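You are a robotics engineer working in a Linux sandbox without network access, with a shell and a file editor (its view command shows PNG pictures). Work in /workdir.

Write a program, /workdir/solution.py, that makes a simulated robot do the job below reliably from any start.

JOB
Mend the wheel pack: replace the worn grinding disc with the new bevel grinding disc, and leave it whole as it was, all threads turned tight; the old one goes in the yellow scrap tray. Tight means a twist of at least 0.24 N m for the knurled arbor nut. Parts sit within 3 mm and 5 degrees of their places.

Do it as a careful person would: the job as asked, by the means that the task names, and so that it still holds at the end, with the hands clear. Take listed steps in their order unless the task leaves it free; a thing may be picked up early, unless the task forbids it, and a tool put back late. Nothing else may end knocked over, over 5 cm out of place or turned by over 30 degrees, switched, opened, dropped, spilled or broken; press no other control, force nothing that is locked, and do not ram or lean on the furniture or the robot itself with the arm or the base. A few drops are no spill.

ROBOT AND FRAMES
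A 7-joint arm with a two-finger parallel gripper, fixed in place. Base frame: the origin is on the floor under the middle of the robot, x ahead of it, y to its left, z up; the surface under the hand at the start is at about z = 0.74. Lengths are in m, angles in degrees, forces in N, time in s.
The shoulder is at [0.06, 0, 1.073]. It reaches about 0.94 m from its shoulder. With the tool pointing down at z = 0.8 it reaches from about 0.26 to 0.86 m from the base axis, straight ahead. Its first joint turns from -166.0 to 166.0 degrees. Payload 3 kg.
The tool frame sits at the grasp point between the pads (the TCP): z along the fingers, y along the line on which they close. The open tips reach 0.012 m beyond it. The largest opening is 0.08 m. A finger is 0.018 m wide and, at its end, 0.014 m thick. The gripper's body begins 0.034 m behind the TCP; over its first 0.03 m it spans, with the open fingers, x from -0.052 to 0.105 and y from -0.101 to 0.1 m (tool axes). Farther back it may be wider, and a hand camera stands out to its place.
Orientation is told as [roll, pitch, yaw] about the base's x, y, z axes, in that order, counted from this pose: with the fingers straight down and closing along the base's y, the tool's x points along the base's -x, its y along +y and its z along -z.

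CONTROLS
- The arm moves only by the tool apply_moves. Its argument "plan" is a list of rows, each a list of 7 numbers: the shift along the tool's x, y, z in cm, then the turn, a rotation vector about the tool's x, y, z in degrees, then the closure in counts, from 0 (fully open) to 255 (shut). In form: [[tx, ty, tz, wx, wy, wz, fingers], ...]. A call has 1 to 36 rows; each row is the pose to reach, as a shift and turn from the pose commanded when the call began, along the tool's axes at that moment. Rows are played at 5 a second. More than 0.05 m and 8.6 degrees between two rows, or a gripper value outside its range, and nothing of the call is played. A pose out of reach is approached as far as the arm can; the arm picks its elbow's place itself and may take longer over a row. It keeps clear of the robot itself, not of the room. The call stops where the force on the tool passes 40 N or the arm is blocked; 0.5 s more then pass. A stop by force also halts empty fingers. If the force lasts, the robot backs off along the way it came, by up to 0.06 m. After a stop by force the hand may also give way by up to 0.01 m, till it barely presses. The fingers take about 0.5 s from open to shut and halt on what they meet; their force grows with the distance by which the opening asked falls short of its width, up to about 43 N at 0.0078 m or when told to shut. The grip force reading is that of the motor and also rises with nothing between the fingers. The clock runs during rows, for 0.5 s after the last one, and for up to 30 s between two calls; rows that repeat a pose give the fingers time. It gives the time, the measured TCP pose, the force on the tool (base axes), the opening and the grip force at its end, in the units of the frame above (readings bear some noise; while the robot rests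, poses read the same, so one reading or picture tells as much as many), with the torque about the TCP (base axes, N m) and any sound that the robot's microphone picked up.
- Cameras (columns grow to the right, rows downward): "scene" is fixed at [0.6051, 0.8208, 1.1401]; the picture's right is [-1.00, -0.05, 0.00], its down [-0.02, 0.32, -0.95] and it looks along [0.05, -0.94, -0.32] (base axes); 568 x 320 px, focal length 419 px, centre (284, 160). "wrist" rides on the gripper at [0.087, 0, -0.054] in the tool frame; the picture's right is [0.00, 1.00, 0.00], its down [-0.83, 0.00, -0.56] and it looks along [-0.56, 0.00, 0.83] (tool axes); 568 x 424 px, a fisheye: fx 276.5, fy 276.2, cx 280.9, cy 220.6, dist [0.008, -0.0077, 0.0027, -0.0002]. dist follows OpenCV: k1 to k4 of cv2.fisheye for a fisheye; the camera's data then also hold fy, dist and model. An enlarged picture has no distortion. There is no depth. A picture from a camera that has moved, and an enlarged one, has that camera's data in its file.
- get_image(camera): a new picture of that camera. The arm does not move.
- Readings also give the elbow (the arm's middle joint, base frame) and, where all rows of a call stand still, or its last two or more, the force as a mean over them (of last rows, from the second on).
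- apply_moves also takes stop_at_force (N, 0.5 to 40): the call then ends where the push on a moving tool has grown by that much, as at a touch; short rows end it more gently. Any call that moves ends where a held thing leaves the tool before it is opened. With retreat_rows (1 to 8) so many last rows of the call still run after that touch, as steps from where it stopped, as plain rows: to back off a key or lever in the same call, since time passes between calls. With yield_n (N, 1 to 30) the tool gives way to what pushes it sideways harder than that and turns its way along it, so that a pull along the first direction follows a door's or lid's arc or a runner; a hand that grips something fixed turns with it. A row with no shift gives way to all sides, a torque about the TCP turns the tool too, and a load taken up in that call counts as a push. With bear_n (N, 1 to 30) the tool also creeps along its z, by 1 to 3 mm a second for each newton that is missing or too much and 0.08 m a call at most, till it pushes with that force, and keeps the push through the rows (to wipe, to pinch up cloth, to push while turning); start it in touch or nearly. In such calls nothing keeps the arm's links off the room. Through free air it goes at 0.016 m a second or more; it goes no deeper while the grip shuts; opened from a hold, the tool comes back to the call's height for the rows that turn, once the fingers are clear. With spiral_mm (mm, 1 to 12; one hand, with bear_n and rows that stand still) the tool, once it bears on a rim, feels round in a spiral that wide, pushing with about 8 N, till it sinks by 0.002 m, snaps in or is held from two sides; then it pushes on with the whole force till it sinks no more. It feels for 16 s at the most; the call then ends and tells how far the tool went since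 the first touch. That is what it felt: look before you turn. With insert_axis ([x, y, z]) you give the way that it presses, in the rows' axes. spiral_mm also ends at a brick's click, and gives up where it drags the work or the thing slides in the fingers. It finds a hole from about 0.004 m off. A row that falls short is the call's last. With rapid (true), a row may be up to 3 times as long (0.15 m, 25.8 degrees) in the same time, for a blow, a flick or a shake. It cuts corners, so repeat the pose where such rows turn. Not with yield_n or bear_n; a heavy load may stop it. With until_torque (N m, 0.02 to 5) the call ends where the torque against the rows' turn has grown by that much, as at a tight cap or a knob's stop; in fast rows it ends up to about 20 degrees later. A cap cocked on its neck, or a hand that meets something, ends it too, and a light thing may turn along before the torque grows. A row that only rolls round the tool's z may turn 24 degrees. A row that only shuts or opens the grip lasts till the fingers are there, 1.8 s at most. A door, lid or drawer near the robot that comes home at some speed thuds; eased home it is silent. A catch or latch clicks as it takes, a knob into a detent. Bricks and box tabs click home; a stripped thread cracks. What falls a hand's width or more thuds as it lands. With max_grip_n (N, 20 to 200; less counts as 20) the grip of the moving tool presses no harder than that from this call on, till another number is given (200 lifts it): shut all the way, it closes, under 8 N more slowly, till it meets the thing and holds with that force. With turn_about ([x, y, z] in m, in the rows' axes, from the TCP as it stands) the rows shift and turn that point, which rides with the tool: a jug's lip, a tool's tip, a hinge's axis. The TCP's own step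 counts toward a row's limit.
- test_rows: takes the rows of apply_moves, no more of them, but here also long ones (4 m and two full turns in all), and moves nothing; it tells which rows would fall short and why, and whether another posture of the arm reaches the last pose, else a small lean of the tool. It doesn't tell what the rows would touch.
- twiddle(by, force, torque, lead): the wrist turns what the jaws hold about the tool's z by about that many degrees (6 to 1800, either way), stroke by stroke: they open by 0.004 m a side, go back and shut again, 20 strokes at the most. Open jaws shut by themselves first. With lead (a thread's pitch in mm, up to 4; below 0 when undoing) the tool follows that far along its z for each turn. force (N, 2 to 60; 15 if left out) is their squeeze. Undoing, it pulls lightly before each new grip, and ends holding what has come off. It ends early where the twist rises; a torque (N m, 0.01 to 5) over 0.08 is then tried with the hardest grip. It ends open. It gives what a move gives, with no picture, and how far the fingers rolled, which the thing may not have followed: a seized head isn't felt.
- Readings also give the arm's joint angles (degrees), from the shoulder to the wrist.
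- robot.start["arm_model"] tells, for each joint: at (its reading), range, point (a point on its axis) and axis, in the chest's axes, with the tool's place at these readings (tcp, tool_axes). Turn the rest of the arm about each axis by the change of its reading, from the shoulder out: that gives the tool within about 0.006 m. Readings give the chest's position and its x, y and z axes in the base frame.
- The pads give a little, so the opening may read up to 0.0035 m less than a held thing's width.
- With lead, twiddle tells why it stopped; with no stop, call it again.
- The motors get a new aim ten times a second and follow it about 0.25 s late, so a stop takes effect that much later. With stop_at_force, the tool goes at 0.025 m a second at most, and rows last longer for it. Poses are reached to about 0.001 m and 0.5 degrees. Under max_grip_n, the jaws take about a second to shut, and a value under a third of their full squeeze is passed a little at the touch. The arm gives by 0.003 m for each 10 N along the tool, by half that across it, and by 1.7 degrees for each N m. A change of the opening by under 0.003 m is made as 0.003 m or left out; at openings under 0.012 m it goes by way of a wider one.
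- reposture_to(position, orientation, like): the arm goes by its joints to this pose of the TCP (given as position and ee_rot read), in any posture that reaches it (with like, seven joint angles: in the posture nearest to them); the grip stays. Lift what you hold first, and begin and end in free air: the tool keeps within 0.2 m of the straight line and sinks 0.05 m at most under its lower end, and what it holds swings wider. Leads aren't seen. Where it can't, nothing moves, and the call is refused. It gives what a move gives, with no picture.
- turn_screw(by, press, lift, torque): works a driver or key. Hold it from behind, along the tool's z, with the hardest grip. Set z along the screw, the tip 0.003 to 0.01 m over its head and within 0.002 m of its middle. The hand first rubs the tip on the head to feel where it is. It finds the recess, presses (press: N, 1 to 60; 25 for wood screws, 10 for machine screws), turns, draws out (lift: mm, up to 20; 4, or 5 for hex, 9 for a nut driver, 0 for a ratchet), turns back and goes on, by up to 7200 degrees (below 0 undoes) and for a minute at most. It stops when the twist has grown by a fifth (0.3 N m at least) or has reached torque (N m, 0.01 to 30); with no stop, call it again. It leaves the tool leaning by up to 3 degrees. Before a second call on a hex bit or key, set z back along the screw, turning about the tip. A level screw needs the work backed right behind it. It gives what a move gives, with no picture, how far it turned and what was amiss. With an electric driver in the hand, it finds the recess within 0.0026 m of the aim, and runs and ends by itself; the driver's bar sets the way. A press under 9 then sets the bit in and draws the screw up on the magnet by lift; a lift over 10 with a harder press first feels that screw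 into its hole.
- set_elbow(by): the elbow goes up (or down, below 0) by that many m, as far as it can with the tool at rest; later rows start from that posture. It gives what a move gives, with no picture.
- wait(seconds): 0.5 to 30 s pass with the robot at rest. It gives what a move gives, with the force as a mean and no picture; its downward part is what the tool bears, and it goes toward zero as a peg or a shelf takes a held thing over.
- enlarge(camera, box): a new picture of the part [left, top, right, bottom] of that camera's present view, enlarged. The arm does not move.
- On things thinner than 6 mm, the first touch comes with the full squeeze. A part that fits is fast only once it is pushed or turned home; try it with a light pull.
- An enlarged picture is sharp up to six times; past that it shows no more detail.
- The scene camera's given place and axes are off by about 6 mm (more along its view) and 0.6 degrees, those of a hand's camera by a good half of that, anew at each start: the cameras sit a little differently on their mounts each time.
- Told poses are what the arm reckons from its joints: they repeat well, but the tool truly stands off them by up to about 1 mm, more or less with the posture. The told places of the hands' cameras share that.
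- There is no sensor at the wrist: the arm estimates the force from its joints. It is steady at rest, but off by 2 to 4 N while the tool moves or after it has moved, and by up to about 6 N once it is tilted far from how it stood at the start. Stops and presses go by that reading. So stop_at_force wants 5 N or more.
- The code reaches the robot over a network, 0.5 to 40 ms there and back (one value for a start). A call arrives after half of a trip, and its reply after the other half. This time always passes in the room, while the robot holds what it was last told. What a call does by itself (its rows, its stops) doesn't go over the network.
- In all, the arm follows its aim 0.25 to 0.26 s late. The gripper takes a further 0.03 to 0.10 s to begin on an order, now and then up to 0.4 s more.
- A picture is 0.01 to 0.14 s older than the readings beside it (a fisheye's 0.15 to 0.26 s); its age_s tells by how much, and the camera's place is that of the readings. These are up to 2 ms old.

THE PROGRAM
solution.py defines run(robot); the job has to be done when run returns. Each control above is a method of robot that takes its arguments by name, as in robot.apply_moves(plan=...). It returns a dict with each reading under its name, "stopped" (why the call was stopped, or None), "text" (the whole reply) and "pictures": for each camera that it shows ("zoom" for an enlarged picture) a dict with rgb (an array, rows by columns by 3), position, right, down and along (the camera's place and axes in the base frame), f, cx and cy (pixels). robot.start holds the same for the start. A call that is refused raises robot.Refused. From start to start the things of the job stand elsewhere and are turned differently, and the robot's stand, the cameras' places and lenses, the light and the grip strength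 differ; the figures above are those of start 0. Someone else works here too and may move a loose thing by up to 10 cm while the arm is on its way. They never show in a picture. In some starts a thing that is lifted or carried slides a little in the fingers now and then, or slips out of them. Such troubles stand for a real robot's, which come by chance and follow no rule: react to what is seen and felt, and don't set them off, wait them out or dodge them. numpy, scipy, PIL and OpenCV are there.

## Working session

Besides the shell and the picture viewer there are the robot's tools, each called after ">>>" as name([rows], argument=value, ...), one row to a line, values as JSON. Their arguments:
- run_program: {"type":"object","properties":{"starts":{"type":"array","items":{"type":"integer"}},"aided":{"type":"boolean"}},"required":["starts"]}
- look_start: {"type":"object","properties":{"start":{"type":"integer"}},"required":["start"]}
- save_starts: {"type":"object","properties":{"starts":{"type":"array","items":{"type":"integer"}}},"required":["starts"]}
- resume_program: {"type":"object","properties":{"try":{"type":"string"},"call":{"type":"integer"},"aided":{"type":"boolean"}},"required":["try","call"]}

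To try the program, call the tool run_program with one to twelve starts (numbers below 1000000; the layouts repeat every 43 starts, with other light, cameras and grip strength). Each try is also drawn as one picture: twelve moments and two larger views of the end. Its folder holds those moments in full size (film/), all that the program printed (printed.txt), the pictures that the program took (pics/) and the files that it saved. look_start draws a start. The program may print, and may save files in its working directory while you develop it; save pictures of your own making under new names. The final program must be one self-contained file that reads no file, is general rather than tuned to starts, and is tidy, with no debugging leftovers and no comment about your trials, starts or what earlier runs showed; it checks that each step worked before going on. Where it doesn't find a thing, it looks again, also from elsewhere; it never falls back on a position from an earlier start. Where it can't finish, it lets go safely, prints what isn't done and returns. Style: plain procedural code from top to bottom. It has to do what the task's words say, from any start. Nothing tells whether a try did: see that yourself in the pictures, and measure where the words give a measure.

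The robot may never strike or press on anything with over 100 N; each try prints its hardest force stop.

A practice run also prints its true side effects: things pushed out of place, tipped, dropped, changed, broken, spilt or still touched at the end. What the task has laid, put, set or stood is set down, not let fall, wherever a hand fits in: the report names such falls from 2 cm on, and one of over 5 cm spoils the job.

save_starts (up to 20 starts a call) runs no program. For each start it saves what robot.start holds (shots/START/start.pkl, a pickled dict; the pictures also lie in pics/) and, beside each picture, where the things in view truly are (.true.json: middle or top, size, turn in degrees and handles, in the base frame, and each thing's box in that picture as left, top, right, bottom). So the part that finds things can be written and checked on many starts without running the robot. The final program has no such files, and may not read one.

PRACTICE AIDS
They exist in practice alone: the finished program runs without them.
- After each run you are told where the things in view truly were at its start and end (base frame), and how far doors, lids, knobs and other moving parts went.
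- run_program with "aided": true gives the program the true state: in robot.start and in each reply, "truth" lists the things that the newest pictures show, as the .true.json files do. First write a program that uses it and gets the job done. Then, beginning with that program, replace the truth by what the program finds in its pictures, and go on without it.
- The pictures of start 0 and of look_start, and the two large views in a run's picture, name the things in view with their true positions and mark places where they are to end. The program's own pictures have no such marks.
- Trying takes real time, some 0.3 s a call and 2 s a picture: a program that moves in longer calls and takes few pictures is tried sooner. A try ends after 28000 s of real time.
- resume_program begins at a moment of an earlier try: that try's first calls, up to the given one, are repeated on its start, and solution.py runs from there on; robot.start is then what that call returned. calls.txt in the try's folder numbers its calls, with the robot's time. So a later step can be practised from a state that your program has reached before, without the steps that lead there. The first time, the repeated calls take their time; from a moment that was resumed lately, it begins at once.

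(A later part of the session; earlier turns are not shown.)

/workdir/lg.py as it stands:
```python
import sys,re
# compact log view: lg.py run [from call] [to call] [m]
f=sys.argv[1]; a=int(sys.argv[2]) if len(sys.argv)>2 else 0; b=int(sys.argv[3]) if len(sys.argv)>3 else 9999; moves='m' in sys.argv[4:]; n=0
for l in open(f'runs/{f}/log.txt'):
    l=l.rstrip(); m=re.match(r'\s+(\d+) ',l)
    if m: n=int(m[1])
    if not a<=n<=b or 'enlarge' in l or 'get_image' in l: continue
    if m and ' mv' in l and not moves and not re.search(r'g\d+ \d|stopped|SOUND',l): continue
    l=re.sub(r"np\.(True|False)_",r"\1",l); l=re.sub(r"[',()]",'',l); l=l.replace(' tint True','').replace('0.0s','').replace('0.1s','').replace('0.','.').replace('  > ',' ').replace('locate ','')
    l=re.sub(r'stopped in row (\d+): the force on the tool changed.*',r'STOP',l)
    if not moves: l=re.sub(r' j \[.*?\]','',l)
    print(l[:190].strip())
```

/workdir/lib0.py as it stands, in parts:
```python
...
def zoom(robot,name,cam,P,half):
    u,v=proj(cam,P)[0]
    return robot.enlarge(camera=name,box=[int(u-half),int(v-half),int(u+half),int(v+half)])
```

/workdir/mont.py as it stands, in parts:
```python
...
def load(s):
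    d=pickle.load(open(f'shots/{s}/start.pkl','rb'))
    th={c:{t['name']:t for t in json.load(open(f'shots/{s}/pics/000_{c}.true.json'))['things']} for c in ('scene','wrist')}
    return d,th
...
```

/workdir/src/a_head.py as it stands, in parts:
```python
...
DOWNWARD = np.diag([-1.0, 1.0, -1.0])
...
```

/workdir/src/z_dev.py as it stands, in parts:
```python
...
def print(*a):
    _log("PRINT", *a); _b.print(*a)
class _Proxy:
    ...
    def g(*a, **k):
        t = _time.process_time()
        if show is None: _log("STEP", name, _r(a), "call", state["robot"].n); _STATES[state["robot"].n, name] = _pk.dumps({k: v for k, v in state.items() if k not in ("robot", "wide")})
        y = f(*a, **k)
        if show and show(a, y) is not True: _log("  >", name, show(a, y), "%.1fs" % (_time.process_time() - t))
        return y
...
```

>>> run_program(starts=[28,41,17,15,42,6,1,2])

```text
start 28: the program ran to its end; ended at 648 s after 311 calls; force stops 0; side effects: none; picture: runs/017_start28/film.png
truly, at the start (base frame, m): grinding arbor middle [0.348, 0.598, 0.822], turned -59.0 degrees; flat grinding disc middle [0.348, 0.598, 0.804], turned -59.0 degrees; red spacer middle [0.348, 0.598, 0.817], turned -59.0 degrees; conical grinding disc middle [0.348, 0.598, 0.834], turned -59.0 degrees; purple spacer middle [0.348, 0.598, 0.853], turned -59.0 degrees; bevel grinding disc middle [0.479, 0.721, 0.747], turned 1.0 degrees; clamp flange middle [0.348, 0.598, 0.882], turned -59.0 degrees; knurled arbor nut middle [0.348, 0.598, 0.896], turned -59.0 degrees; worn grinding disc middle [0.348, 0.598, 0.869], turned -59.0 degrees; yellow scrap tray top [0.215, 0.749, 0.744], turned -27.0 degrees
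truly, at the end (base frame, m): grinding arbor middle [0.347, 0.599, 0.822], turned -61.0 degrees; flat grinding disc middle [0.347, 0.599, 0.804], turned -65.0 degrees; red spacer middle [0.347, 0.599, 0.817], turned -66.0 degrees; conical grinding disc middle [0.347, 0.599, 0.834], turned -67.0 degrees; purple spacer middle [0.347, 0.599, 0.853], turned -68.0 degrees; bevel grinding disc middle [0.347, 0.598, 0.869], turned -31.0 degrees; clamp flange middle [0.347, 0.599, 0.882], turned -69.0 degrees; knurled arbor nut middle [0.347, 0.599, 0.896], turned 114.0 degrees; worn grinding disc middle [0.215, 0.747, 0.751], turned -25.0 degrees; yellow scrap tray top [0.212, 0.749, 0.744], turned -27.0 degrees
Setback: the new disc sat askew in the fingers.
Setback: the arbor nut did not go down on the arbor.
Setback: the arbor nut did not go down on the arbor.
The nut is tight: 0.50 N m.
The wheel pack is mended.
sim time 647.5 calls 311

start 41: the program ran to its end; ended at 680 s after 282 calls; force stops 0; side effects: none; picture: runs/017_start41/film.png
truly, at the start (base frame, m): grinding arbor middle [0.59, 0.566, 0.822], turned -27.0 degrees; flat grinding disc middle [0.59, 0.566, 0.804], turned -27.0 degrees; red spacer middle [0.59, 0.566, 0.817], turned -27.0 degrees; conical grinding disc middle [0.59, 0.566, 0.834], turned -27.0 degrees; purple spacer middle [0.59, 0.566, 0.853], turned -27.0 degrees; bevel grinding disc middle [0.754, 0.288, 0.752], turned 68.0 degrees; clamp flange middle [0.59, 0.566, 0.882], turned -27.0 degrees; knurled arbor nut middle [0.59, 0.566, 0.896], turned -27.0 degrees; worn grinding disc middle [0.59, 0.566, 0.869], turned -27.0 degrees; yellow scrap tray top [0.455, 0.797, 0.744], turned -24.0 degrees
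truly, at the end (base frame, m): grinding arbor middle [0.591, 0.565, 0.822], turned -22.0 degrees; flat grinding disc middle [0.592, 0.565, 0.804], turned -25.0 degrees; red spacer middle [0.592, 0.565, 0.817], turned -26.0 degrees; conical grinding disc middle [0.592, 0.565, 0.834], turned -26.0 degrees; purple spacer middle [0.592, 0.565, 0.853], turned -27.0 degrees; bevel grinding disc middle [0.591, 0.566, 0.869], turned 84.0 degrees; clamp flange middle [0.591, 0.566, 0.882], turned -28.0 degrees; knurled arbor nut middle [0.591, 0.565, 0.896], turned 88.0 degrees; worn grinding disc middle [0.444, 0.779, 0.751], turned -7.0 degrees; yellow scrap tray top [0.455, 0.797, 0.744], turned -24.0 degrees
Setback: the new disc did not go down on the arbor.
Setback: the new disc sat askew in the fingers.
The nut is tight: 0.53 N m.
The wheel pack is mended.
sim time 680.0 calls 282

start 17: the program ran to its end; ended at 415 s after 207 calls; force stops 0; side effects: none; picture: runs/017_start17/film.png
truly, at the start (base frame, m): grinding arbor middle [0.485, 0.673, 0.822], turned -29.0 degrees; flat grinding disc middle [0.485, 0.673, 0.804], turned -29.0 degrees; red spacer middle [0.485, 0.673, 0.817], turned -29.0 degrees; conical grinding disc middle [0.485, 0.673, 0.834], turned -29.0 degrees; purple spacer middle [0.485, 0.673, 0.853], turned -29.0 degrees; bevel grinding disc middle [0.5, 0.448, 0.751], turned -9.0 degrees; clamp flange middle [0.485, 0.673, 0.882], turned -29.0 degrees; knurled arbor nut middle [0.485, 0.673, 0.896], turned -29.0 degrees; worn grinding disc middle [0.485, 0.673, 0.869], turned -29.0 degrees; yellow scrap tray top [0.313, 0.618, 0.744], turned -42.0 degrees
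truly, at the end (base frame, m): grinding arbor middle [0.485, 0.673, 0.822], turned -29.0 degrees; blue spacer middle [0.485, 0.673, 0.792], turned -29.0 degrees; flat grinding disc middle [0.485, 0.673, 0.804], turned -28.0 degrees; red spacer middle [0.485, 0.673, 0.817], turned -28.0 degrees; conical grinding disc middle [0.485, 0.673, 0.834], turned -28.0 degrees; purple spacer middle [0.485, 0.673, 0.853], turned -28.0 degrees; bevel grinding disc middle [0.217, 0.742, 0.747], turned 66.0 degrees; clamp flange middle [0.457, 0.523, 0.746], turned -30.0 degrees; knurled arbor nut middle [0.396, 0.462, 0.748], turned 9.0 degrees; worn grinding disc middle [0.314, 0.616, 0.751], turned 1.0 degrees; yellow scrap tray top [0.313, 0.618, 0.744], turned -42.0 degrees; scrap tray middle [0.313, 0.618, 0.754], turned -42.0 degrees; yellow sealing cap middle [0.027, 1.001, 0.768], turned -45.0 degrees; blue sealing cap middle [0.617, 0.652, 0.758], turned -55.0 degrees
Setback: the new disc sat askew in the fingers.
Setback: the new disc did not go down on the arbor.
Setback: the new disc did not go down on the arbor.
Setback: the new disc did not go down on the arbor.
Not done: fit the new disc; put the flange back; screw the nut on; tighten the nut; check the result.
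sim time 415.3 calls 207

start 15: the program ran to its end; ended at 647 s after 299 calls; force stops 0; side effects: none; picture: runs/017_start15/film.png
truly, at the start (base frame, m): grinding arbor middle [0.287, 0.428, 0.822], turned -52.0 degrees; blue spacer middle [0.287, 0.428, 0.792], turned -52.0 degrees; flat grinding disc middle [0.287, 0.428, 0.804], turned -52.0 degrees; red spacer middle [0.287, 0.428, 0.817], turned -52.0 degrees; conical grinding disc middle [0.287, 0.428, 0.834], turned -52.0 degrees; purple spacer middle [0.287, 0.428, 0.853], turned -52.0 degrees; bevel grinding disc middle [0.488, 0.499, 0.758], turned 141.0 degrees; clamp flange middle [0.287, 0.428, 0.882], turned -52.0 degrees; knurled arbor nut middle [0.287, 0.428, 0.896], turned -52.0 degrees; worn grinding disc middle [0.287, 0.428, 0.869], turned -52.0 degrees; yellow scrap tray top [0.223, 0.642, 0.744], turned -22.0 degrees; scrap tray middle [0.223, 0.642, 0.754], turned -22.0 degrees
truly, at the end (base frame, m): grinding arbor middle [0.287, 0.429, 0.822], turned -53.0 degrees; blue spacer middle [0.287, 0.429, 0.792], turned -54.0 degrees; flat grinding disc middle [0.287, 0.429, 0.804], turned -54.0 degrees; red spacer middle [0.287, 0.429, 0.817], turned -54.0 degrees; conical grinding disc middle [0.287, 0.429, 0.834], turned -55.0 degrees; purple spacer middle [0.287, 0.429, 0.853], turned -55.0 degrees; bevel grinding disc middle [0.287, 0.428, 0.869], turned 151.0 degrees; clamp flange middle [0.287, 0.428, 0.882], turned -55.0 degrees; knurled arbor nut middle [0.287, 0.429, 0.896], turned -41.0 degrees; worn grinding disc middle [0.224, 0.642, 0.751], turned -8.0 degrees; yellow scrap tray top [0.223, 0.643, 0.744], turned -22.0 degrees
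Setback: the new disc did not go down on the arbor.
Setback: the new disc sat askew in the fingers.
Setback: the arbor nut did not go down on the arbor.
The nut is tight: 0.44 N m.
The wheel pack is mended.
sim time 646.8 calls 299

start 42: the program ran to its end; ended at 646 s after 311 calls; force stops 0; side effects: none; picture: runs/017_start42/film.png
truly, at the start (base frame, m): grinding arbor middle [0.527, 0.594, 0.822], turned -50.0 degrees; blue spacer middle [0.527, 0.594, 0.792], turned -50.0 degrees; flat grinding disc middle [0.527, 0.594, 0.804], turned -50.0 degrees; red spacer middle [0.527, 0.594, 0.817], turned -50.0 degrees; conical grinding disc middle [0.527, 0.594, 0.834], turned -50.0 degrees; purple spacer middle [0.527, 0.594, 0.853], turned -50.0 degrees; bevel grinding disc middle [0.453, 0.495, 0.747], turned -76.0 degrees; clamp flange middle [0.527, 0.594, 0.882], turned -50.0 degrees; knurled arbor nut middle [0.527, 0.594, 0.896], turned -50.0 degrees; worn grinding disc middle [0.527, 0.594, 0.869], turned -50.0 degrees; yellow scrap tray top [0.322, 0.706, 0.744], turned -60.0 degrees
truly, at the end (base frame, m): grinding arbor middle [0.527, 0.593, 0.822], turned -53.0 degrees; flat grinding disc middle [0.528, 0.592, 0.804], turned -55.0 degrees; red spacer middle [0.528, 0.592, 0.817], turned -55.0 degrees; conical grinding disc middle [0.528, 0.592, 0.834], turned -56.0 degrees; purple spacer middle [0.527, 0.592, 0.853], turned -56.0 degrees; bevel grinding disc middle [0.528, 0.592, 0.869], turned -83.0 degrees; clamp flange middle [0.528, 0.592, 0.882], turned -60.0 degrees; knurled arbor nut middle [0.527, 0.593, 0.896], turned 141.0 degrees; worn grinding disc middle [0.323, 0.705, 0.751], turned -32.0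 degrees; yellow scrap tray top [0.322, 0.706, 0.744], turned -60.0 degrees; scrap tray middle [0.322, 0.706, 0.754], turned -60.0 degrees; blue sealing cap middle [0.652, 0.617, 0.758], turned -55.0 degrees
Setback: the clamp flange did not go down on the arbor.
Setback: the clamp flange did not go down on the arbor.
Setback: the clamp flange did not go down on the arbor.
Setback: the arbor nut did not go down on the arbor.
Setback: the arbor nut did not go down on the arbor.
Setback: the arbor nut did not go down on the arbor.
The nut is tight: 0.53 N m.
The wheel pack is mended.
sim time 645.8 calls 311

start 6: the program ran to its end; ended at 420 s after 221 calls; force stops 0; side effects: none; picture: runs/017_start6/film.png
truly, at the start (base frame, m): grinding arbor middle [0.543, 0.53, 0.822], turned -33.0 degrees; flat grinding disc middle [0.543, 0.53, 0.804], turned -33.0 degrees; red spacer middle [0.543, 0.53, 0.817], turned -33.0 degrees; conical grinding disc middle [0.543, 0.53, 0.834], turned -33.0 degrees; purple spacer middle [0.543, 0.53, 0.853], turned -33.0 degrees; bevel grinding disc middle [0.702, 0.381, 0.758], turned 16.0 degrees; clamp flange middle [0.543, 0.53, 0.882], turned -33.0 degrees; knurled arbor nut middle [0.543, 0.53, 0.896], turned -33.0 degrees; worn grinding disc middle [0.543, 0.53, 0.869], turned -33.0 degrees; yellow scrap tray top [0.5, 0.773, 0.744], turned -41.0 degrees
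truly, at the end (base frame, m): grinding arbor middle [0.542, 0.53, 0.822], turned -33.0 degrees; flat grinding disc middle [0.542, 0.53, 0.804], turned -32.0 degrees; red spacer middle [0.542, 0.53, 0.817], turned -33.0 degrees; conical grinding disc middle [0.542, 0.53, 0.834], turned -33.0 degrees; purple spacer middle [0.543, 0.53, 0.853], turned -32.0 degrees; bevel grinding disc middle [0.542, 0.53, 0.869], turned -27.0 degrees; clamp flange middle [0.343, 0.441, 0.746], turned -165.0 degrees; knurled arbor nut middle [0.432, 0.401, 0.748], turned 11.0 degrees; worn grinding disc middle [0.485, 0.752, 0.751], turned -19.0 degrees; yellow scrap tray top [0.5, 0.773, 0.744], turned -41.0 degrees; scrap tray middle [0.5, 0.773, 0.754], turned -41.0 degrees
Setback: the clamp flange slipped out of the fingers.
Setback: the clamp flange did not go down on the arbor.
Setback: the clamp flange did not go down on the arbor.
Setback: the clamp flange sat askew in the fingers.
Not done: put the flange back; screw the nut on; tighten the nut; check the result.
sim time 419.9 calls 221

start 1: the program ran to its end; ended at 981 s after 639 calls; force stops 0; side effects: none; picture: runs/017_start1/film.png
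truly, at the start (base frame, m): grinding arbor middle [0.54, 0.603, 0.822], turned -59.0 degrees; flat grinding disc middle [0.54, 0.603, 0.804], turned -59.0 degrees; red spacer middle [0.54, 0.603, 0.817], turned -59.0 degrees; conical grinding disc middle [0.54, 0.603, 0.834], turned -59.0 degrees; purple spacer middle [0.54, 0.603, 0.853], turned -59.0 degrees; bevel grinding disc middle [0.577, 0.369, 0.753], turned 164.0 degrees; clamp flange middle [0.54, 0.603, 0.882], turned -59.0 degrees; knurled arbor nut middle [0.54, 0.603, 0.896], turned -59.0 degrees; worn grinding disc middle [0.54, 0.603, 0.869], turned -59.0 degrees; yellow scrap tray top [0.348, 0.688, 0.744], turned -15.0 degrees
truly, at the end (base frame, m): grinding arbor middle [0.541, 0.603, 0.822], turned -59.0 degrees; flat grinding disc middle [0.54, 0.603, 0.804], turned -66.0 degrees; red spacer middle [0.54, 0.603, 0.817], turned -69.0 degrees; conical grinding disc middle [0.54, 0.603, 0.834], turned -71.0 degrees; purple spacer middle [0.54, 0.603, 0.853], turned -74.0 degrees; bevel grinding disc middle [0.54, 0.603, 0.869], turned 160.0 degrees; clamp flange middle [0.54, 0.603, 0.882], turned -83.0 degrees; knurled arbor nut middle [0.541, 0.603, 0.896], turned -136.0 degrees; worn grinding disc middle [0.35, 0.687, 0.751], turned -73.0 degrees; yellow scrap tray top [0.348, 0.688, 0.744], turned -15.0 degrees; blue sealing cap middle [0.687, 0.581, 0.758], turned -55.0 degrees; leaflet middle [0.757, 0.751, 0.873], turned -42.0 degrees; scrap tray middle [0.348, 0.688, 0.754], turned -15.0 degrees; peg board middle [0.663, 0.411, 0.752], turned -46.0 degrees
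Setback: the arbor nut slipped out of the fingers.
Setback: the arbor nut slipped out of the fingers.
Setback: the nut is not tight yet.
Setback: the nut is not tight yet.
Setback: the nut is not tight yet.
Setback: the nut is not tight yet.
Not done: tighten the nut; check the result.
sim time 980.6 calls 639

start 2: the program ran to its end; ended at 583 s after 248 calls; force stops 0; side effects: none; picture: runs/017_start2/film.png
truly, at the start (base frame, m): grinding arbor middle [0.492, 0.612, 0.822], turned -64.0 degrees; blue spacer middle [0.492, 0.612, 0.792], turned -64.0 degrees; flat grinding disc middle [0.492, 0.612, 0.804], turned -64.0 degrees; red spacer middle [0.492, 0.612, 0.817], turned -64.0 degrees; conical grinding disc middle [0.492, 0.612, 0.834], turned -64.0 degrees; purple spacer middle [0.492, 0.612, 0.853], turned -64.0 degrees; bevel grinding disc middle [0.411, 0.391, 0.747], turned -136.0 degrees; clamp flange middle [0.492, 0.612, 0.882], turned -64.0 degrees; knurled arbor nut middle [0.492, 0.612, 0.896], turned -64.0 degrees; worn grinding disc middle [0.492, 0.612, 0.869], turned -64.0 degrees; yellow scrap tray top [0.273, 0.477, 0.744], turned -48.0 degrees; scrap tray middle [0.273, 0.477, 0.754], turned -48.0 degrees; blue sealing cap middle [0.581, 0.546, 0.758], turned -55.0 degrees
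truly, at the end (base frame, m): grinding arbor middle [0.492, 0.611, 0.822], turned -65.0 degrees; blue spacer middle [0.492, 0.611, 0.792], turned -67.0 degrees; flat grinding disc middle [0.492, 0.611, 0.804], turned -67.0 degrees; red spacer middle [0.492, 0.611, 0.817], turned -68.0 degrees; conical grinding disc middle [0.492, 0.611, 0.834], turned -69.0 degrees; purple spacer middle [0.492, 0.611, 0.853], turned -69.0 degrees; bevel grinding disc middle [0.493, 0.611, 0.869], turned -136.0 degrees; clamp flange middle [0.492, 0.611, 0.882], turned -70.0 degrees; knurled arbor nut middle [0.492, 0.611, 0.896], turned 141.0 degrees; worn grinding disc middle [0.275, 0.475, 0.751], turned -43.0 degrees; yellow scrap tray top [0.274, 0.477, 0.744], turned -48.0 degrees; scrap tray middle [0.274, 0.477, 0.754], turned -48.0 degrees; blue sealing cap middle [0.581, 0.546, 0.758], turned -55.0 degrees; peg board middle [0.638, 0.335, 0.752], turned -45.0 degrees
The nut is tight: 0.44 N m.
The wheel pack is mended.
sim time 582.7 calls 248
```

```bash
cd /workdir; cat > lg2.py <<'E'
import sys,re,subprocess
# lg2.py run pattern before after [max]: compact log round matches
run,pat,b,a=sys.argv[1],sys.argv[2],int(sys.argv[3]),int(sys.argv[4]); mx=int(sys.argv[5]) if len(sys.argv)>5 else 99
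L=subprocess.run(['python','lg.py',run,'0','9999','m'],capture_output=True,text=True).stdout.split('\n')
L=[re.sub(r' j \[.*?\] e\S+','',l) for l in L]; L=[re.sub(r' t\d+ ',' ',l) for l in L]; L=[re.sub(r' \d?\.\ds$','',l) for l in L]
keep=set()
for i in [i for i,l in enumerate(L) if re.search(pat,l)][:mx]: keep|=set(range(max(i-b,0),min(i+a+1,len(L))))
last=-1
for i in sorted(keep):
    if i!=last+1: print('--')
    print(L[i]); last=i
E
python lg2.py 017_start42 "did not go down" 9 0 | cut -c1-130 | grep -v "STEP\|measure_hold"
```

```text
--
156 mv6 g255  [.5272 .5927 .9455] [-.1 -.1 51.9] F [.3 -.2 -1.9] Tz -.14 o .0353
new disc [.527 .5926 .8627] tilt .0 share .97
over_pack [.527 .5926 .8627] [.5273 .5929 .74]
clamp flange [.5279 .5921 .9322] tilt .2 share .85
sight [-.5 -.9 13.0] [-.1 -.3]
161 mv2 g255  [.5277 .5928 .9222] [-.1 -.1 51.9] F [1.1 -.3 -1.3] Tz .06 o .0353
162 mv13 g255 8 [.5269 .5931 .8951] [.3 .1 51.5] F [-1.3 -.8 -.6] Tz .04 o .0353 STOP
163 mv4 g255 8 [.5268 .5932 .895] [.2 .1 51.5] F [-1.3 -.6 -.6] Tz .0 o .0353 STOP
PRINT Setback: the clamp flange did not go down on the arbor.
--
new disc [.5269 .5926 .8627] tilt .0 share .96
over_pack [.5269 .5926 .8627] [.5272 .593 .74]
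clamp flange [.528 .5929 .9316] tilt 1.5 share .83
sight [-.1 -1.0 13.0] [-1.3 -.4]
171 mv2 g255  [.5279 .5928 .9222] [-.2 .0 51.9] F [.8 -1.2 -2.1] Tz .1 o .0353
172 mv1 g255  [.5276 .5928 .9227] [-.1 .0 51.9] F [.1 -.7 -2.4] Tz .1 o .0353
173 mv13 g255 8 [.5264 .5937 .8949] [-.1 .0 51.9] F [-.7 .1 -.7] Tz -.16 o .0353 STOP
174 mv4 g255 8 [.5263 .5936 .8945] [-.1 .1 51.4] F [-1.1 -.7 -.8] Tz -.08 o .0353 STOP
PRINT Setback: the clamp flange did not go down on the arbor.
--
new disc [.5272 .5927 .8625] tilt .0 share .97
over_pack [.5272 .5927 .8625] [.5274 .593 .74]
clamp flange [.5285 .5928 .9322] tilt 1.4 share .85
sight [-.5 -1.0 12.9] [-1.4 -.4]
182 mv2 g255  [.528 .5931 .9224] [.4 .2 51.9] F [-.5 .8 .3] Tz -.05 o .0353
183 mv1 g255  [.5282 .5926 .9228] [-.1 .0 51.9] F [-1.1 .0 -1.4] Tz -.04 o .0353
184 mv13 g255 8 [.5268 .5936 .8949] [.2 .1 51.7] F [-2.5 -.4 -.7] Tz -.03 o .0353 STOP
185 mv4 g255 8 [.5271 .5934 .8953] [.2 -.2 51.8] F [-3.0 -1.2 .3] Tz -.07 o .0353 STOP
PRINT Setback: the clamp flange did not go down on the arbor.
--
219 set_elbow {by: .3} [.5271 .593 .9459] [.0 -.2 -127.8] F [-.8 -.8 -1.5] o .0335 None None
clamp flange [.5266 .5921 .8755] tilt .0 share .95
over_pack [.5266 .5921 .8755] [.5268 .5923 .74]
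arbor nut [.526 .5906 .9313] tilt .6 share .80
sight [-2.6 .6 14.4] [.2 .4]
224 mv2 g255  [.5266 .5925 .9223] [-.2 .2 -128.2] F [-.3 -.3 -1.7] Tz .12 o .0335
225 mv5 g255 8 [.5268 .594 .9155] [-.2 .3 -128.2] F [.5 3.0 -2.3] Tz -.04 o .0335 STOP
226 mv3 g255 8 [.5267 .5929 .9173] [.0 -.1 -128.2] F [-1.2 -.3 -.7] Tz -.07 o .0335 STOP
PRINT Setback: the arbor nut did not go down on the arbor.
--
clamp flange [.5266 .592 .8757] tilt .0 share .94
over_pack [.5266 .592 .8757] [.5268 .5921 .74]
arbor nut [.5262 .5902 .9298] tilt .2 share .80
sight [-2.4 .9 14.1] [-.1 .2]
234 mv2 g255  [.5266 .5923 .9219] [.0 -.1 -128.2] F [-1.0 -.3 -2.0] Tz .0 o .0335
235 mv5 g255 8 [.5264 .5932 .9167] [-.1 .4 -128.5] F [.4 .6 -2.0] Tz -.04 o .0335 STOP
236 mv3 g255 8 [.5267 .593 .917] [.2 .0 -128.4] F [.7 1.4 -.3] Tz -.03 o .0335 STOP
PRINT Setback: the arbor nut did not go down on the arbor.
--
clamp flange [.5265 .5922 .8756] tilt .0 share .97
over_pack [.5265 .5922 .8756] [.5266 .5924 .74]
arbor nut [.5258 .5897 .9302] tilt .0 share .80
sight [-2.5 .8 14.1] [-.1 .2]
244 mv2 g255  [.5268 .5921 .9219] [.2 -.1 -128.4] F [-.2 -.8 -1.9] Tz .08 o .0335
245 mv5 g255 8 [.5266 .5939 .9153] [-.2 .5 -127.9] F [2.0 3.7 -2.9] Tz -.04 o .0335 STOP
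246 mv3 g255 8 [.5268 .5929 .9168] [.0 .4 -128.2] F [.0 .4 -1.1] Tz -.02 o .0335 STOP
PRINT Setback: the arbor nut did not go down on the arbor.
```

```bash
cd /workdir && for s in 17 15; do echo == $s; python lg2.py 017_start$s "new disc did not go down" 8 0 2 | cut -c1-110 | grep -v "STEP\|measure_hold\|PRINT"; done; for s in 28 41 17 15 42 6 1 2; do echo "== $s $(python lg2.py 017_start$s "calibrate" 0 0 | tail -1)"; python lg2.py 017_start$s "^sight \[" 1 0 | grep -v "^--" | awk '/tilt/{n=substr($1,1,3) substr($NF,1,4)} /^sight/{printf "%s %s %s %s | ", n,$2,$3,$4}' | cut -c1-420; echo; done
```

```text
== 17
--
purple spacer [.4868 .6724 .8438] tilt .0 share 1.00
over_pack [.4868 .6724 .8438] [.4867 .6723 .74]
new disc [.4877 .6715 .9338] tilt 1.2 share 1.00
sight [.0 -1.5 13.2] [1.0 .0]
168 mv2 g255  [.4863 .672 .9231] [-.1 -.2 57.5] F [-.3 1.7 .9] Tz -.04 o .0525
169 mv17 g255 8 [.4862 .6726 .8956] [.0 -.1 57.5] F [-3.2 1.3 2.7] Tz -.09 o .0525 STOP
170 mv8 g255 8 [.4865 .6724 .8958] [.2 -.2 57.5] F [-3.1 1.3 2.8] Tz -.02 o .0525 STOP
--
purple spacer [.4871 .6723 .844] tilt .0 share .99
over_pack [.4871 .6723 .844] [.4871 .6723 .74]
new disc [.4882 .6719 .931] tilt .7 share 1.00
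sight [-.1 -1.9 13.2] [.9 .0]
178 mv2 g255  [.4873 .6723 .9226] [.0 -.2 57.9] F [-.4 .9 .2] Tz -.1 o .0525
179 mv17 g255 8 [.4865 .6727 .8956] [.1 -.2 57.9] F [-1.9 1.6 1.3] Tz -.34 o .0525 STOP
180 mv8 g255 8 [.4866 .6725 .8956] [.4 -.2 57.5] F [-2.1 1.9 2.0] Tz -.14 o .0525 STOP
== 15
--
over_pack [.2877 .4284 .8442] [.2878 .4285 .74]
new disc [.2898 .4273 .933] tilt .2 share .88
sight [-.8 -.9 12.5] [-.2 .1]
137 mv2 g255  [.2877 .4283 .9218] [.1 .0 62.2] F [.7 -1.2 -.1] Tz .08 o .0531
138 mv17 g255 8 [.2871 .429 .8939] [.1 .0 62.2] F [-2.5 -.3 2.6] Tz -.02 o .0531 STOP
139 mv8 g255 8 [.2867 .4283 .8871] [.1 .0 62.2] F [-4.4 .6 .0] Tz .02 o .0531 STOP
140 mv6 g255 8 [.2867 .4283 .8871] [.1 .0 62.2] F [-4.8 -.2 2.2] Tz .02 o .0531 STOP
== 28 calibrate [3.9 .9 -6.1 .3 .2 .2] [.3478 .5987 .74]
arb1.00 [-.3 -.7 15.2] | cla.88 [.7 -.2 12.5] | wor.99 [.5 -.8 11.3] | new.98 [.1 -1.1 14.8] | new1.00 [.5 -.2 14.7] | new1.00 [1.3 -.3 12.6] | new1.00 [1.0 -.6 12.7] | cla.87 [.4 -.7 13.4] | cla.87 [.3 -.2 12.9] | arb.99 [-.2 -.7 14.4] | arb1.00 [1.4 .4 14.4] | arb1.00 [1.8 -.1 14.4] | arb1.00 [1.4 .2 14.4] | arb1.00 [1.4 .1 14.6] | arb1.00 [1.4 .1 14.6] | 

== 41 calibrate [-3.5 -.7 2.7 -.2 .1 -.0] [.5888 .5666 .74]
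arb.99 [-.7 1.0 16.0] | cla.86 [-.3 1.3 12.8] | wor.97 [.0 1.3 12.4] | new1.00 [-.8 1.1 13.3] | new1.00 [-1.3 1.4 13.6] | new1.00 [-.6 1.5 13.4] | new.98 [-.9 1.4 13.5] | new1.00 [.3 1.3 12.8] | new1.00 [1.0 1.4 12.3] | cla.72 [.1 1.1 13.7] | cla.86 [-.3 1.0 13.7] | arb1.00 [-.5 1.4 13.9] | arb.87 [-.8 -1.6 13.7] | 

== 17 calibrate [-.6 .4 -1.8 -.0 .1 .1] [.4865 .6721 .74]
arb1.00 [.7 -2.0 22.9] | cla.89 [.2 -1.7 12.9] | wor.98 [.8 -1.6 1.1] | new1.00 [.6 -1.4 14.9] | new1.00 [.9 -1.8 18.0] | new.98 [1.4 -1.7 17.5] | new.90 [-.0 -1.8 13.2] | new1.00 [.0 -1.5 13.2] | new1.00 [-.2 -1.8 13.2] | new1.00 [-.1 -1.9 13.2] | new1.00 [-.2 -1.5 12.8] | new1.00 [-.2 -1.5 12.8] | new1.00 [.4 -1.7 13.0] | 

== 15 calibrate [-1.9 .5 .3 -.1 -.0 -.0] [.2878 .4285 .74]
arb.97 [-.5 -.6 16.7] | cla.89 [.1 -.8 12.4] | wor1.00 [.1 -1.0 1.7] | new.90 [-1.1 -.6 12.8] | new.88 [-.8 -.9 12.5] | new.89 [-.1 -1.1 12.8] | new.85 [-.0 -.8 13.1] | new1.00 [-.2 -.5 12.8] | new.90 [.5 -.9 12.9] | cla.91 [-.2 -1.2 12.8] | cla.91 [-.5 -.7 12.9] | arb1.00 [-.4 -.6 14.3] | arb.95 [1.2 1.0 14.0] | arb.96 [.9 .8 14.5] | arb.95 [.9 .8 14.5] | 

== 42 calibrate [-5.4 3.0 .5 -.3 -.2 -.1] [.5268 .5928 .74]
arb.96 [.2 -1.0 16.7] | cla.86 [.5 -.6 12.9] | wor.99 [.2 -.6 1.4] | new1.00 [.7 -1.0 12.7] | new1.00 [.4 -1.0 13.0] | cla.87 [-.3 -.9 13.0] | cla.85 [-.5 -.9 13.0] | cla.84 [-.2 -1.0 13.2] | cla.83 [-.1 -1.0 13.0] | cla.84 [-.6 -1.0 13.1] | cla.85 [-.5 -1.0 12.9] | cla.83 [-.3 -.9 13.0] | cla.84 [-.3 -.9 12.9] | arb1.00 [-.4 -1.1 14.0] | arb.80 [-2.6 .6 14.4] | arb.80 [-2.5 .8 14.2] | arb.80 [-2.4 .9 14.1] | arb.80 

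== 6 calibrate [1.6 1.5 4.6 .0 .1 .1] [.5423 .5307 .74]
arb.95 [-1.2 .8 15.9] | cla.88 [.6 1.2 12.6] | wor.97 [.1 .9 1.9] | new1.00 [.4 .3 13.4] | new1.00 [1.4 1.0 13.8] | cla.90 [-.2 .8 18.1] | cla.79 [-.4 1.0 12.9] | cla.85 [-.9 .8 13.0] | cla.85 [-.7 .8 12.6] | cla.84 [-.7 .8 12.6] | cla.80 [.2 1.0 12.8] | 

== 1 calibrate [1.8 1.4 -6.6 -.1 -.1 .0] [.5411 .6016 .74]
arb.91 [-1.1 -.8 14.9] | cla.87 [.1 -.9 12.8] | wor1.00 [1.0 -.8 1.8] | new.96 [-.7 -1.0 13.5] | new1.00 [-.4 -.8 13.7] | cla.88 [.5 -.8 12.4] | cla.90 [.2 -1.4 12.9] | arb.83 [-1.4 -1.0 14.4] | arb.85 [-2.8 1.0 14.6] | 

== 2 calibrate [-6.6 -.3 6.0 -.1 .1 .3] [.4918 .6113 .74]
arb.96 [.1 -.4 16.1] | cla.87 [.0 -.5 14.0] | wor.96 [.2 -.1 11.2] | new1.00 [-.3 -.6 13.2] | new1.00 [-.1 -.6 13.4] | cla.85 [.1 .0 13.1] | cla.82 [.1 -.3 13.0] | arb.96 [-.6 -.6 14.1] | arb.94 [-2.3 .8 13.8] | 
```

```bash
cd /workdir && cat > t18.py <<'E'
exec(open('t10.py').read())
import re
for s in (17,41,42):
    run=f'017_start{s}'
    L=open(f'runs/{run}/log.txt').read().split('\n'); zs=sorted(glob.glob(f'runs/{run}/pics/*zoom.png')); k=-1; rows=[]
    for l in L:
        m=re.search(r'(\[[-\d., ]+\]) (\[[-\d., ]+\]) F',l)
        if m: p=np.array(eval(m[1])); e=np.array(eval(m[2]))
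        if ' enlarge ' in l:
            k+=1; c=json.load(open(zs[k][:-4]+'.json')); A=Rotation.from_euler('xyz',e,degrees=True).as_matrix()@DOWNWARD
            rows.append((p,A,np.array(c['position']),e))
    # cam = p + A@m + b
    M=np.vstack([np.hstack([A,np.eye(3)]) for p,A,c,e in rows]); y=np.concatenate([c-p for p,A,c,e in rows])
    M=np.vstack([M,[[0,0,.1,0,0,0]]]); y=np.append(y,-.0054)
    x=np.linalg.lstsq(M,y,rcond=None)[0]; r=(y-M@x)[:-1].reshape(-1,3)
    print(s,'mount',x[:3]*1000,'bias',x[3:]*1000,'res',r.std(0)*1000,len(rows))
    if s==41:
        for (p,A,c,e),q in list(zip(rows,r))[:14]: print(p,e,q*1000)
c=json.load(open(zs[0][:-4]+'.json')); print(c)
E
python t18.py; python - <<'E'
import pickle,numpy as np
for s in range(0,46,5):
    d=pickle.load(open(f'/workdir/shots/{s}/start.pkl','rb')); c=d['pictures']['wrist']
    print(s,d['position'],d['ee_rot'],np.round(np.array(c['position'])-d['position'],4), np.round(np.array(d['arm_model']['tcp'])+d['chest position']-d['position'],4) if 'arm_model' in d else '')
E
```

```text
17 mount [ 86.6308  -0.065  -53.4564] bias [ 1.0301 -0.7659 -0.6035] res [0.346  0.2735 0.3554] 34
41 mount [ 86.5679   0.002  -53.4473] bias [-1.1157  0.7294 -0.5191] res [0.2786 0.2704 0.4019] 43
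[0.311  0.5845 1.0609] [ 0.2 -0.2 66.5] [0.1395 0.0028 0.0746]
[0.5881 0.5651 0.9508] [   0.2    0.  -178.1] [-0.0985  0.216  -0.0279]
[0.5928 0.5671 0.9355] [ -0.2   0.  137. ] [ 0.0325 -0.1523 -0.0278]
[0.5908 0.5639 0.9248] [-0.1 -0.1 91.6] [0.7912 0.0005 0.2231]
[0.5884 0.5631 0.9445] [0.  0.  1.7] [0.2456 0.2367 0.4718]
[0.5891 0.5667 0.9449] [0.  0.  1.8] [-0.0591 -0.2122  0.2718]
[0.4793 0.4495 1.02  ] [ 0.1  0.2 47. ] [0.3605 0.5078 0.17  ]
[0.4686 0.4459 0.8158] [ 0.1  0.  47.5] [0.1328 0.4568 0.2719]
[0.5884 0.5669 0.9444] [-0.1  0.  47. ] [-0.1755 -0.0826  0.1719]
[0.4816 0.45   1.0199] [-0.2  0.1 46.9] [ 0.0391 -0.0178  0.0211]
[0.5298 0.3659 0.8124] [-0.3 -0.2 38.2] [-0.0338  0.1985  0.0751]
[0.591  0.5666 0.9455] [-0.1  0.4 46.8] [-0.0119 -0.0629 -1.3311]
[0.4095 0.7026 0.9803] [-0.1 -0.1 63.7] [-0.2019 -0.1811 -0.3769]
[0.4299 0.7466 0.8181] [ -0.3 -30.2  63.8] [ 0.1711  0.1002 -0.228 ]
42 mount [ 86.549   -0.068  -52.9449] bias [ 0.0198 -1.3269 -0.0665] res [0.3035 0.3297 0.2988] 53
{'position': [0.2278, 0.4963, 1.1144], 'right': [-0.945, 0.327, 0.001], 'down': [0.2709, 0.7812, 0.5624], 'along': [0.1831, 0.5318, -0.8269], 'f': 1127.7, 'cx': 1343.7, 'cy': 156.8, 'age_s': 0.16}
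0 [0.4551, -0.1038, 1.1183] [0.0, 0.0, 0.0] [-0.0875 -0.0008  0.0531] [0.     0.     0.0002]
5 [0.0393, 0.4702, 1.1326] [-0.1, 0.0, 0.2] [-0.0876 -0.0003  0.0532] [0.     0.0001 0.    ]
10 [0.0997, 0.4161, 1.072] [0.0, 0.0, 0.0] [-0.0856 -0.0002  0.0531] [0. 0. 0.]
15 [0.1438, 0.5391, 1.0638] [0.0, 0.0, 0.0] [-0.0856  0.      0.0528] [ 0.0002 -0.0001 -0.    ]
20 [0.4611, 0.143, 1.131] [0.0, 0.0, 0.0] [-0.0855  0.0009  0.0529] [ 0.      0.     -0.0001]
25 [-0.0672, 0.4217, 1.0853] [0.0, 0.0, 0.0] [-0.0855 -0.0004  0.0533] [0.0002 0.0001 0.0001]
30 [0.4352, -0.0006, 1.146] [0.0, 0.0, 0.0] [-0.088  -0.0003  0.053 ] [ 0.     -0.0003  0.    ]
35 [0.154, 0.4612, 1.1267] [0.0, 0.0, 0.0] [-0.0874 -0.0011  0.0527] [ 0.     -0.0002 -0.0001]
40 [0.2759, 0.4874, 1.1569] [0.0, 0.0, 0.0] [-0.0859 -0.0001  0.0526] [0.0001 0.     0.    ]
45 [0.473, 0.0684, 1.0684] [0.0, 0.0, 0.0] [-0.0852  0.      0.0525] [ 0.0001 -0.0001 -0.0002]
```

```bash
cd /workdir; grep -h -B1 "PRINT.*slipped" runs/017_start{1,6}/log.txt | cut -c1-330; python lg2.py 017_start1 "slipped" 3 12 2| cut -c1-125 | grep -v "STEP\|measure_hold\|match_s"; python lg2.py 017_start6 "slipped" 3 12 2| cut -c1-125 | grep -v "STEP\|measure_hold\|match_s"
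```

```text
    47 t231 mv6 g255  [0.443, 0.4785, 1.0189] [0.0, 0.0, 53.8] F [1.3, 1.8, -1.4] Tz -0.06 o 0.0 j [36, 14, 17, 108, -5, 58, 1] e-0.02 stopped in row 6: the held thing left the tool; the commanded pose is now the measured one 
PRINT Setback: the arbor nut slipped out of the fingers.
--
    63 t246 mv5 g255  [0.4492, 0.4849, 0.8927] [0.0, -0.1, 51.2] F [1.1, 1.2, -1.6] Tz -0.03 o 0.0 j [37, 26, 15, 111, -10, 44, 6] e-0.03 stopped in row 4: the held thing left the tool; the commanded pose is now the measured one 
PRINT Setback: the arbor nut slipped out of the fingers.
--
    157 t355 mv6 g255  [0.3493, 0.4445, 0.945] [-0.2, 0.0, 56.8] F [1.2, -1.4, 1.1] Tz -0.09 o 0.0 j [28, 8, 30, 130, -6, 43, 4] e-0.02 stopped in row 1: the held thing left the tool; the commanded pose is now the measured one 
PRINT Setback: the clamp flange slipped out of the fingers.
--
45 mv1 g255  [.5407 .6018 .9451] [.1 -.2 -103.6] F [.1 .1 -2.2] Tz .04 o .0326
46 mv22 g255  [.463 .5034 1.0039] [.0 .0 95.8] F [-.2 .3 -1.6] Tz -.19 o .0326
47 mv6 g255  [.443 .4785 1.0189] [.0 .0 53.8] F [1.3 1.8 -1.4] Tz -.06 o .0 stopped in row 6: the held thing left the tool; t
PRINT Setback: the arbor nut slipped out of the fingers.
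48 mv1 g226  [.4431 .4785 1.0189] [.0 .0 53.8] F [-.2 .4 -1.0] Tz -.05 o .01
49 mv1 g109  [.4431 .4785 1.0189] [.0 .0 53.8] F [.0 .3 -1.0] Tz -.05 o .046
50 mv2 g109  [.4426 .4792 .9449] [-.1 .0 51.5] F [-.2 .6 -.4] Tz -.01 o .046
likely_spots [[.449 .481 .742] [.537 .607 .742] [.531 .533 .742] [.583 .365 .742]]
arbor nut [.4484 .4846 .7414] tilt 1.3 share .81
plan_grip [.4484 .4847 .7552] spin 0 lean 0
55 mv1 g109  [.4485 .4845 .9449] [-.1 .1 51.0] F [.3 -.6 .3] Tz .1 o .046
56 mv5 g109  [.4493 .4856 .8156] [.0 -.2 51.5] F [.3 .1 -1.3] Tz -.06 o .046
--
61 mv1 g255  [.4485 .4859 .7546] [.1 -.1 51.5] F [-.1 -.4 .3] Tz .14 o .0334
62 mv4 g255  [.4496 .4847 .8055] [.0 .2 51.0] F [.0 .6 -3.3] Tz .08 o .0334
63 mv5 g255  [.4492 .4849 .8927] [.0 -.1 51.2] F [1.1 1.2 -1.6] Tz -.03 o .0 stopped in row 4: the held thing left the tool; 
PRINT Setback: the arbor nut slipped out of the fingers.
64 mv1 g226  [.4492 .4847 .8924] [.0 .0 51.2] F [-.4 .2 -.4] Tz -.02 o .01
65 mv6 g226  [.4493 .4846 .9454] [.0 .0 51.2] F [-.7 1.1 -1.1] Tz -.04 o .01
66 mv1 g109  [.4493 .4846 .9453] [.0 .0 51.2] F [-.4 .9 -.9] Tz -.04 o .046
likely_spots [[.499 .415 .742] [.537 .605 .742] [.531 .533 .742] [.497 .547 .742]]
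69 mv3 g109  [.4989 .415 .9448] [.1 .0 43.5] F [-.4 1.1 -.4] Tz -.16 o .046
arbor nut [.5074 .4161 .7428] tilt 4.3 share .76
plan_grip [.5077 .4166 .7544] spin -0 lean 0
74 mv1 g109  [.5078 .4164 .9453] [.0 .1 43.0] F [-.6 .1 -1.4] Tz .03 o .046
--
156 mv5 g255  [.3408 .4406 .9457] [.2 .2 57.3] F [-.1 -1.3 1.5] Tz -.12 o .0356
157 mv6 g255  [.3493 .4445 .945] [-.2 .0 56.8] F [1.2 -1.4 1.1] Tz -.09 o .0 stopped in row 1: the held thing left the tool; 
PRINT Setback: the clamp flange slipped out of the fingers.
158 mv1 g226  [.3493 .4446 .945] [-.2 -.1 56.8] F [1.2 -1.4 1.2] Tz -.09 o .0099
159 mv1 g226  [.3493 .4446 .945] [-.2 -.1 56.8] F [1.2 -1.5 1.3] Tz -.09 o .0099
160 mv1 g100  [.3493 .4446 .9451] [-.2 -.1 56.8] F [1.2 -1.3 1.3] Tz -.09 o .0488
likely_spots [[.423 .403 .742] [.487 .369 .742] [.551 .519 .742] [.503 .473 .742]]
163 mv3 g100  [.4234 .4019 .9448] [.0 .1 48.0] F [.4 -1.1 2.0] Tz -.16 o .0488
clamp flange [.4352 .4042 .734] tilt 4.0 share .52
sight False
168 mv2 g100  [.4874 .3683 .9445] [.0 .1 4.6] F [-.6 -1.1 1.6] Tz -.13 o .0488
clamp flange [.4892 .3692 .7391] tilt .1 share .93
```

```bash
cd /workdir && python lg2.py 017_start1 "STEP tighten" 12 5 1| cut -c1-165; python - <<'E'
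import re
for s in (1,28,41,15,42,2):
    t=open(f'/workdir/runs/017_start{s}/log.txt').read().split('STEP tighten')[1].split('PRINT')[0]
    print(s,' '.join(('%s'%m[2] if m[1]=='255' else '(%s)'%m[2]).replace('0.','.') for m in re.finditer(r'mv1 g(\d+) .* Tz (\S+)',t))[:330])
E
```

```text
--
241 mv22 g100  [.5414 .6019 .9022] [.1 .1 134.2] F [-.1 -.7 -.3] Tz .0 o .0488
242 mv7 g100  [.5403 .6012 .9025] [-.3 .2 -173.7] F [.5 .3 -1.3] Tz .04 o .0488
243 twiddle {by: 637 force: 20 lead: 1.75 torque: .3} [.541 .6013 .9026] [.2 -.6 89.0] F [.8 .4 -.9] o .0517 637.0 None
244 mv14 g100  [.5404 .6015 .9024] [.0 .1 -173.6] F [.8 -.3 -2.3] Tz .3 o .0487
245 twiddle {by: 699 force: 20 lead: 1.75 torque: .3} [.5401 .6017 .9019] [-.5 .5 27.0] F [-.3 .3 .1] o .0508 699.0 None
246 mv22 g100  [.5404 .6013 .9009] [.0 .1 -173.9] F [.3 .5 -.9] Tz -.03 o .0478
247 twiddle {by: 555 force: 20 lead: 1.75 torque: .3} [.5399 .6024 .9003] [-.2 -.3 -8.9] F [1.1 .0 -.3] o .0515 555.0 None
248 mv1 g106  [.5399 .6024 .9003] [-.2 -.4 -8.9] F [1.3 .2 -.2] Tz .05 o .0466
249 mv2 g106  [.5397 .6023 .9452] [-.2 -.4 -8.9] F [-.9 1.1 -2.5] Tz -.1 o .0466
250 mv15 g106  [.5411 .6011 .9449] [-.3 -.1 96.5] F [.1 .1 .5] Tz -.12 o .0466
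arbor nut [.5409 .6017 .8875] tilt .0 share .79
over_pack [.5409 .6017 .8875] [.5409 .6013 .74]
STEP tighten [] call 252
253 mv1 g106  [.541 .6012 .9451] [-.3 -.1 96.2] F [.0 .2 .6] Tz -.12 o .0466
254 mv9 g106  [.5408 .6009 .945] [.1 .0 161.3] F [.6 .4 -.9] Tz .04 o .0466
arbor nut [.5405 .6016 .8874] tilt .0 share .76
over_pack [.5405 .6016 .8874] [.541 .6014 .74]
257 mv1 g106  [.5408 .6014 .9271] [.1 .0 161.4] F [-.7 .0 -1.1] Tz -.14 o .0466
1 (-.12) (-.14) (-.07) (-.03) (.0) (-.12) (-.1) -.08 -.02 .03 .04 .0 .04 .02 .06 .07 .05 -.01 .07 .07 -.06 -.01 -.04 .02 .0 -.08 -.07 -.01 -.04 .06 .09 .07 .1 .08 .02 -.01 .02 .04 .05 .0 -.08 -.07 -.09 -.12 -.03 -.07 -.06 -.09 -.13 -.03 .06 .07 .08 .15 .11 .07 .06 .02 -.06 .06 .12 .16 .17 .18 .14 .15 .1 .07 .11 .09 .06 .03 .04 .04
28 (.08) (-.01) (.06) (.0) (-.05) (.01) (-.02) .0 .24 .32 .14 .47 .36 .31 .22 .38 .26 .03 .23 .16 .11 .03 -.03 .36 .2 .65 .5 (.01)
41 (-.09) (-.08) (-.1) (-.17) (-.05) (-.13) (-.1) -.09 .25 .19 .31 .28 .29 .33 .43 .54 (-.05)
15 (.08) (.09) (.07) (.07) (.06) (.02) (.04) -.09 .09 .31 .5 .54 (.01)
42 (-.17) (-.06) (-.01) (.03) (.08) (-.01) (.01) -.04 .35 .21 .3 .27 .21 .28 .13 .1 -.05 .04 .15 .26 .37 .54 .56 (-.08)
2 (-.18) (-.06) (.05) (.06) (.07) (-.2) (-.23) (.06) .03 .2 .34 .3 .23 .27 .21 .14 .31 .27 .15 -.08 .12 -.05 .27 .5 .51 (-.05)
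```

```bash
cd /workdir && python - <<'E'
import re
for s in (1,28,42):
    t=open(f'/workdir/runs/017_start{s}/log.txt').read().split('STEP tighten')[1].split('PRINT')[0]
    M=list(re.finditer(r'mv1 g255 +(\[.*?\]) (\[.*?\]) F (\[.*?\]) Tz (\S+) o (\S+)',t))[:22]
    print(s,' '.join('%.0f:%s/%s'%(eval(m[2])[2],m[4].replace('0.','.'),m[5][3:]) for m in M))
E
grep -h "twiddle" runs/017_start{1,42}/log.txt | grep "lead': 1.75" | sed 's/ j \[.*\] e/ e/; s/force.*torque//' | cut -c1-260;  python lg2.py 017_start1 "STEP screw_on" 0 30 1| cut -c1-125 | grep -v "STEP\|measure_hold\|match_s" | tail -19;  grep -i "sound\|crack" runs/017_start*/log.txt runs/017_start1/calls.txt | head -5
```

```text
1 151:-.08/335 149:-.02/335 148:.03/335 146:.04/335 143:.0/335 141:.04/335 139:.02/335 137:.06/335 135:.07/335 133:.05/335 131:-.01/335 129:.07/335 127:.07/335 125:-.06/335 123:-.01/335 121:-.04/335 119:.02/335 117:.0/335 115:-.08/335 113:-.07/335 112:-.01/335 109:-.04/335
28 164:.0/333 163:.24/333 161:.32/333 159:.14/334 157:.47/334 155:.36/336 153:.31/336 151:.22/336 149:.38/336 147:.26/336 145:.03/336 143:.23/334 141:.16/333 139:.11/333 137:.03/331 135:-.03/327 133:.36/327 131:.2/327 129:.65/327 127:.5/329
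42 152:-.04/335 150:.35/335 148:.21/337 147:.3/337 144:.27/337 142:.21/335 140:.28/335 138:.13/333 136:.1/331 134:-.05/329 132:.04/328 130:.15/326 129:.26/326 127:.37/326 125:.54/328 123:.56/328
    235 t473 twiddle {'by': 617, '': 0.3} [0.5407, 0.6022, 0.9021] [0.1, -0.1, 93.4] F [0.1, 0.2, -0.2] o 0.0518 e-0.02 617.0 None
    237 t508 twiddle {'by': 596, '': 0.3} [0.5402, 0.602, 0.902] [-0.1, 0.1, -50.0] F [0.3, 0.6, -1.3] o 0.0517 e0.01 596.0 None
    240 t547 twiddle {'by': 576, '': 0.3} [0.5412, 0.602, 0.9023] [0.2, 0.3, -29.7] F [0.7, 0.9, -1.8] o 0.0518 e0.00 576.0 None
    243 t595 twiddle {'by': 637, '': 0.3} [0.541, 0.6013, 0.9026] [0.2, -0.6, 89.0] F [0.8, 0.4, -0.9] o 0.0517 e-0.03 637.0 None
    245 t641 twiddle {'by': 699, '': 0.3} [0.5401, 0.6017, 0.9019] [-0.5, 0.5, 27.0] F [-0.3, 0.3, 0.1] o 0.0508 e-0.01 699.0 None
    247 t677 twiddle {'by': 555, '': 0.3} [0.5399, 0.6024, 0.9003] [-0.2, -0.3, -8.9] F [1.1, 0.0, -0.3] o 0.0515 e-0.00 555.0 None
    258 t497 twiddle {'by': 720, '': 0.3} [0.5272, 0.594, 0.9093] [-0.3, -0.4, -8.2] F [-0.7, -1.5, -0.5] o 0.0517 e0.01 720.0 None
    261 t546 twiddle {'by': 720, '': 0.3} [0.5261, 0.5939, 0.9053] [-0.3, 0.3, 6.2] F [-0.8, -1.0, -1.3] o 0.0518 e-0.01 720.0 None
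    264 t602 twiddle {'by': 720, ' asked for
218 mv2 g109  [.4323 .4709 .7799] [.0 .1 52.0] F [.1 1.1 -1.1] Tz -.07 o .0443
219 mv7 g109 7 [.4322 .4709 .7544] [.1 -.1 51.5] F [.1 -.2 .3] Tz .16 o .0443
220 mv1 g255  [.4321 .4709 .7543] [.1 -.1 51.5] F [-.2 -.3 .1] Tz .16 o .0336
221 mv4 g255  [.4325 .4705 .8046] [.1 -.1 51.5] F [1.6 .2 -1.7] Tz -.11 o .0336
arbor nut [.434 .4711 .7899] tilt 1.4 share .83
sight [-1.4 -1.0 14.4] [1.2 -.0]
224 mv5 g255  [.4321 .4707 .9443] [.1 .0 51.5] F [-.6 .4 -1.0] Tz .1 o .0336
225 mv22 g255  [.531 .5912 .945] [.1 -.1 -143.9] F [-.1 -.3 -1.6] Tz -.06 o .0336
226 mv2 g255  [.5407 .6021 .9454] [-.1 .0 -128.5] F [-.2 -1.1 -2.1] Tz .13 o .0336
227 set_elbow {by: .3} [.5411 .6023 .9459] [.0 .1 -128.0] F [.7 .5 -1.8] o .0336 None None
clamp flange [.5408 .601 .8759] tilt .0 share .87
over_pack [.5408 .601 .8759] [.5409 .6011 .74]
arbor nut [.5399 .5997 .9307] tilt 1.4 share .85
sight [-2.8 1.0 14.6] [1.2 .6]
232 mv2 g255  [.5414 .6008 .9227] [-.1 .0 -128.5] F [-.6 .2 .0] Tz .2 o .0336
233 mv5 g255 8 [.5411 .6024 .9084] [-.1 .2 -129.0] F [.6 3.7 -.2] Tz .15 o .0336
234 mv8 g255  [.5408 .6019 .9022] [.1 .3 171.0] F [1.2 2.4 5.5] Tz -.08 o .0336
235 twiddle {by: 617 force: 20 lead: 1.75 torque: .3} [.5407 .6022 .9021] [.1 -.1 93.4] F [.1 .2 -.2] o .0518 617.0 None
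236 mv13 g100  [.5409 .6006 .9019] [.0 .1 -173.3] F [.3 -.3 -.5] Tz -.24 o .0488
```

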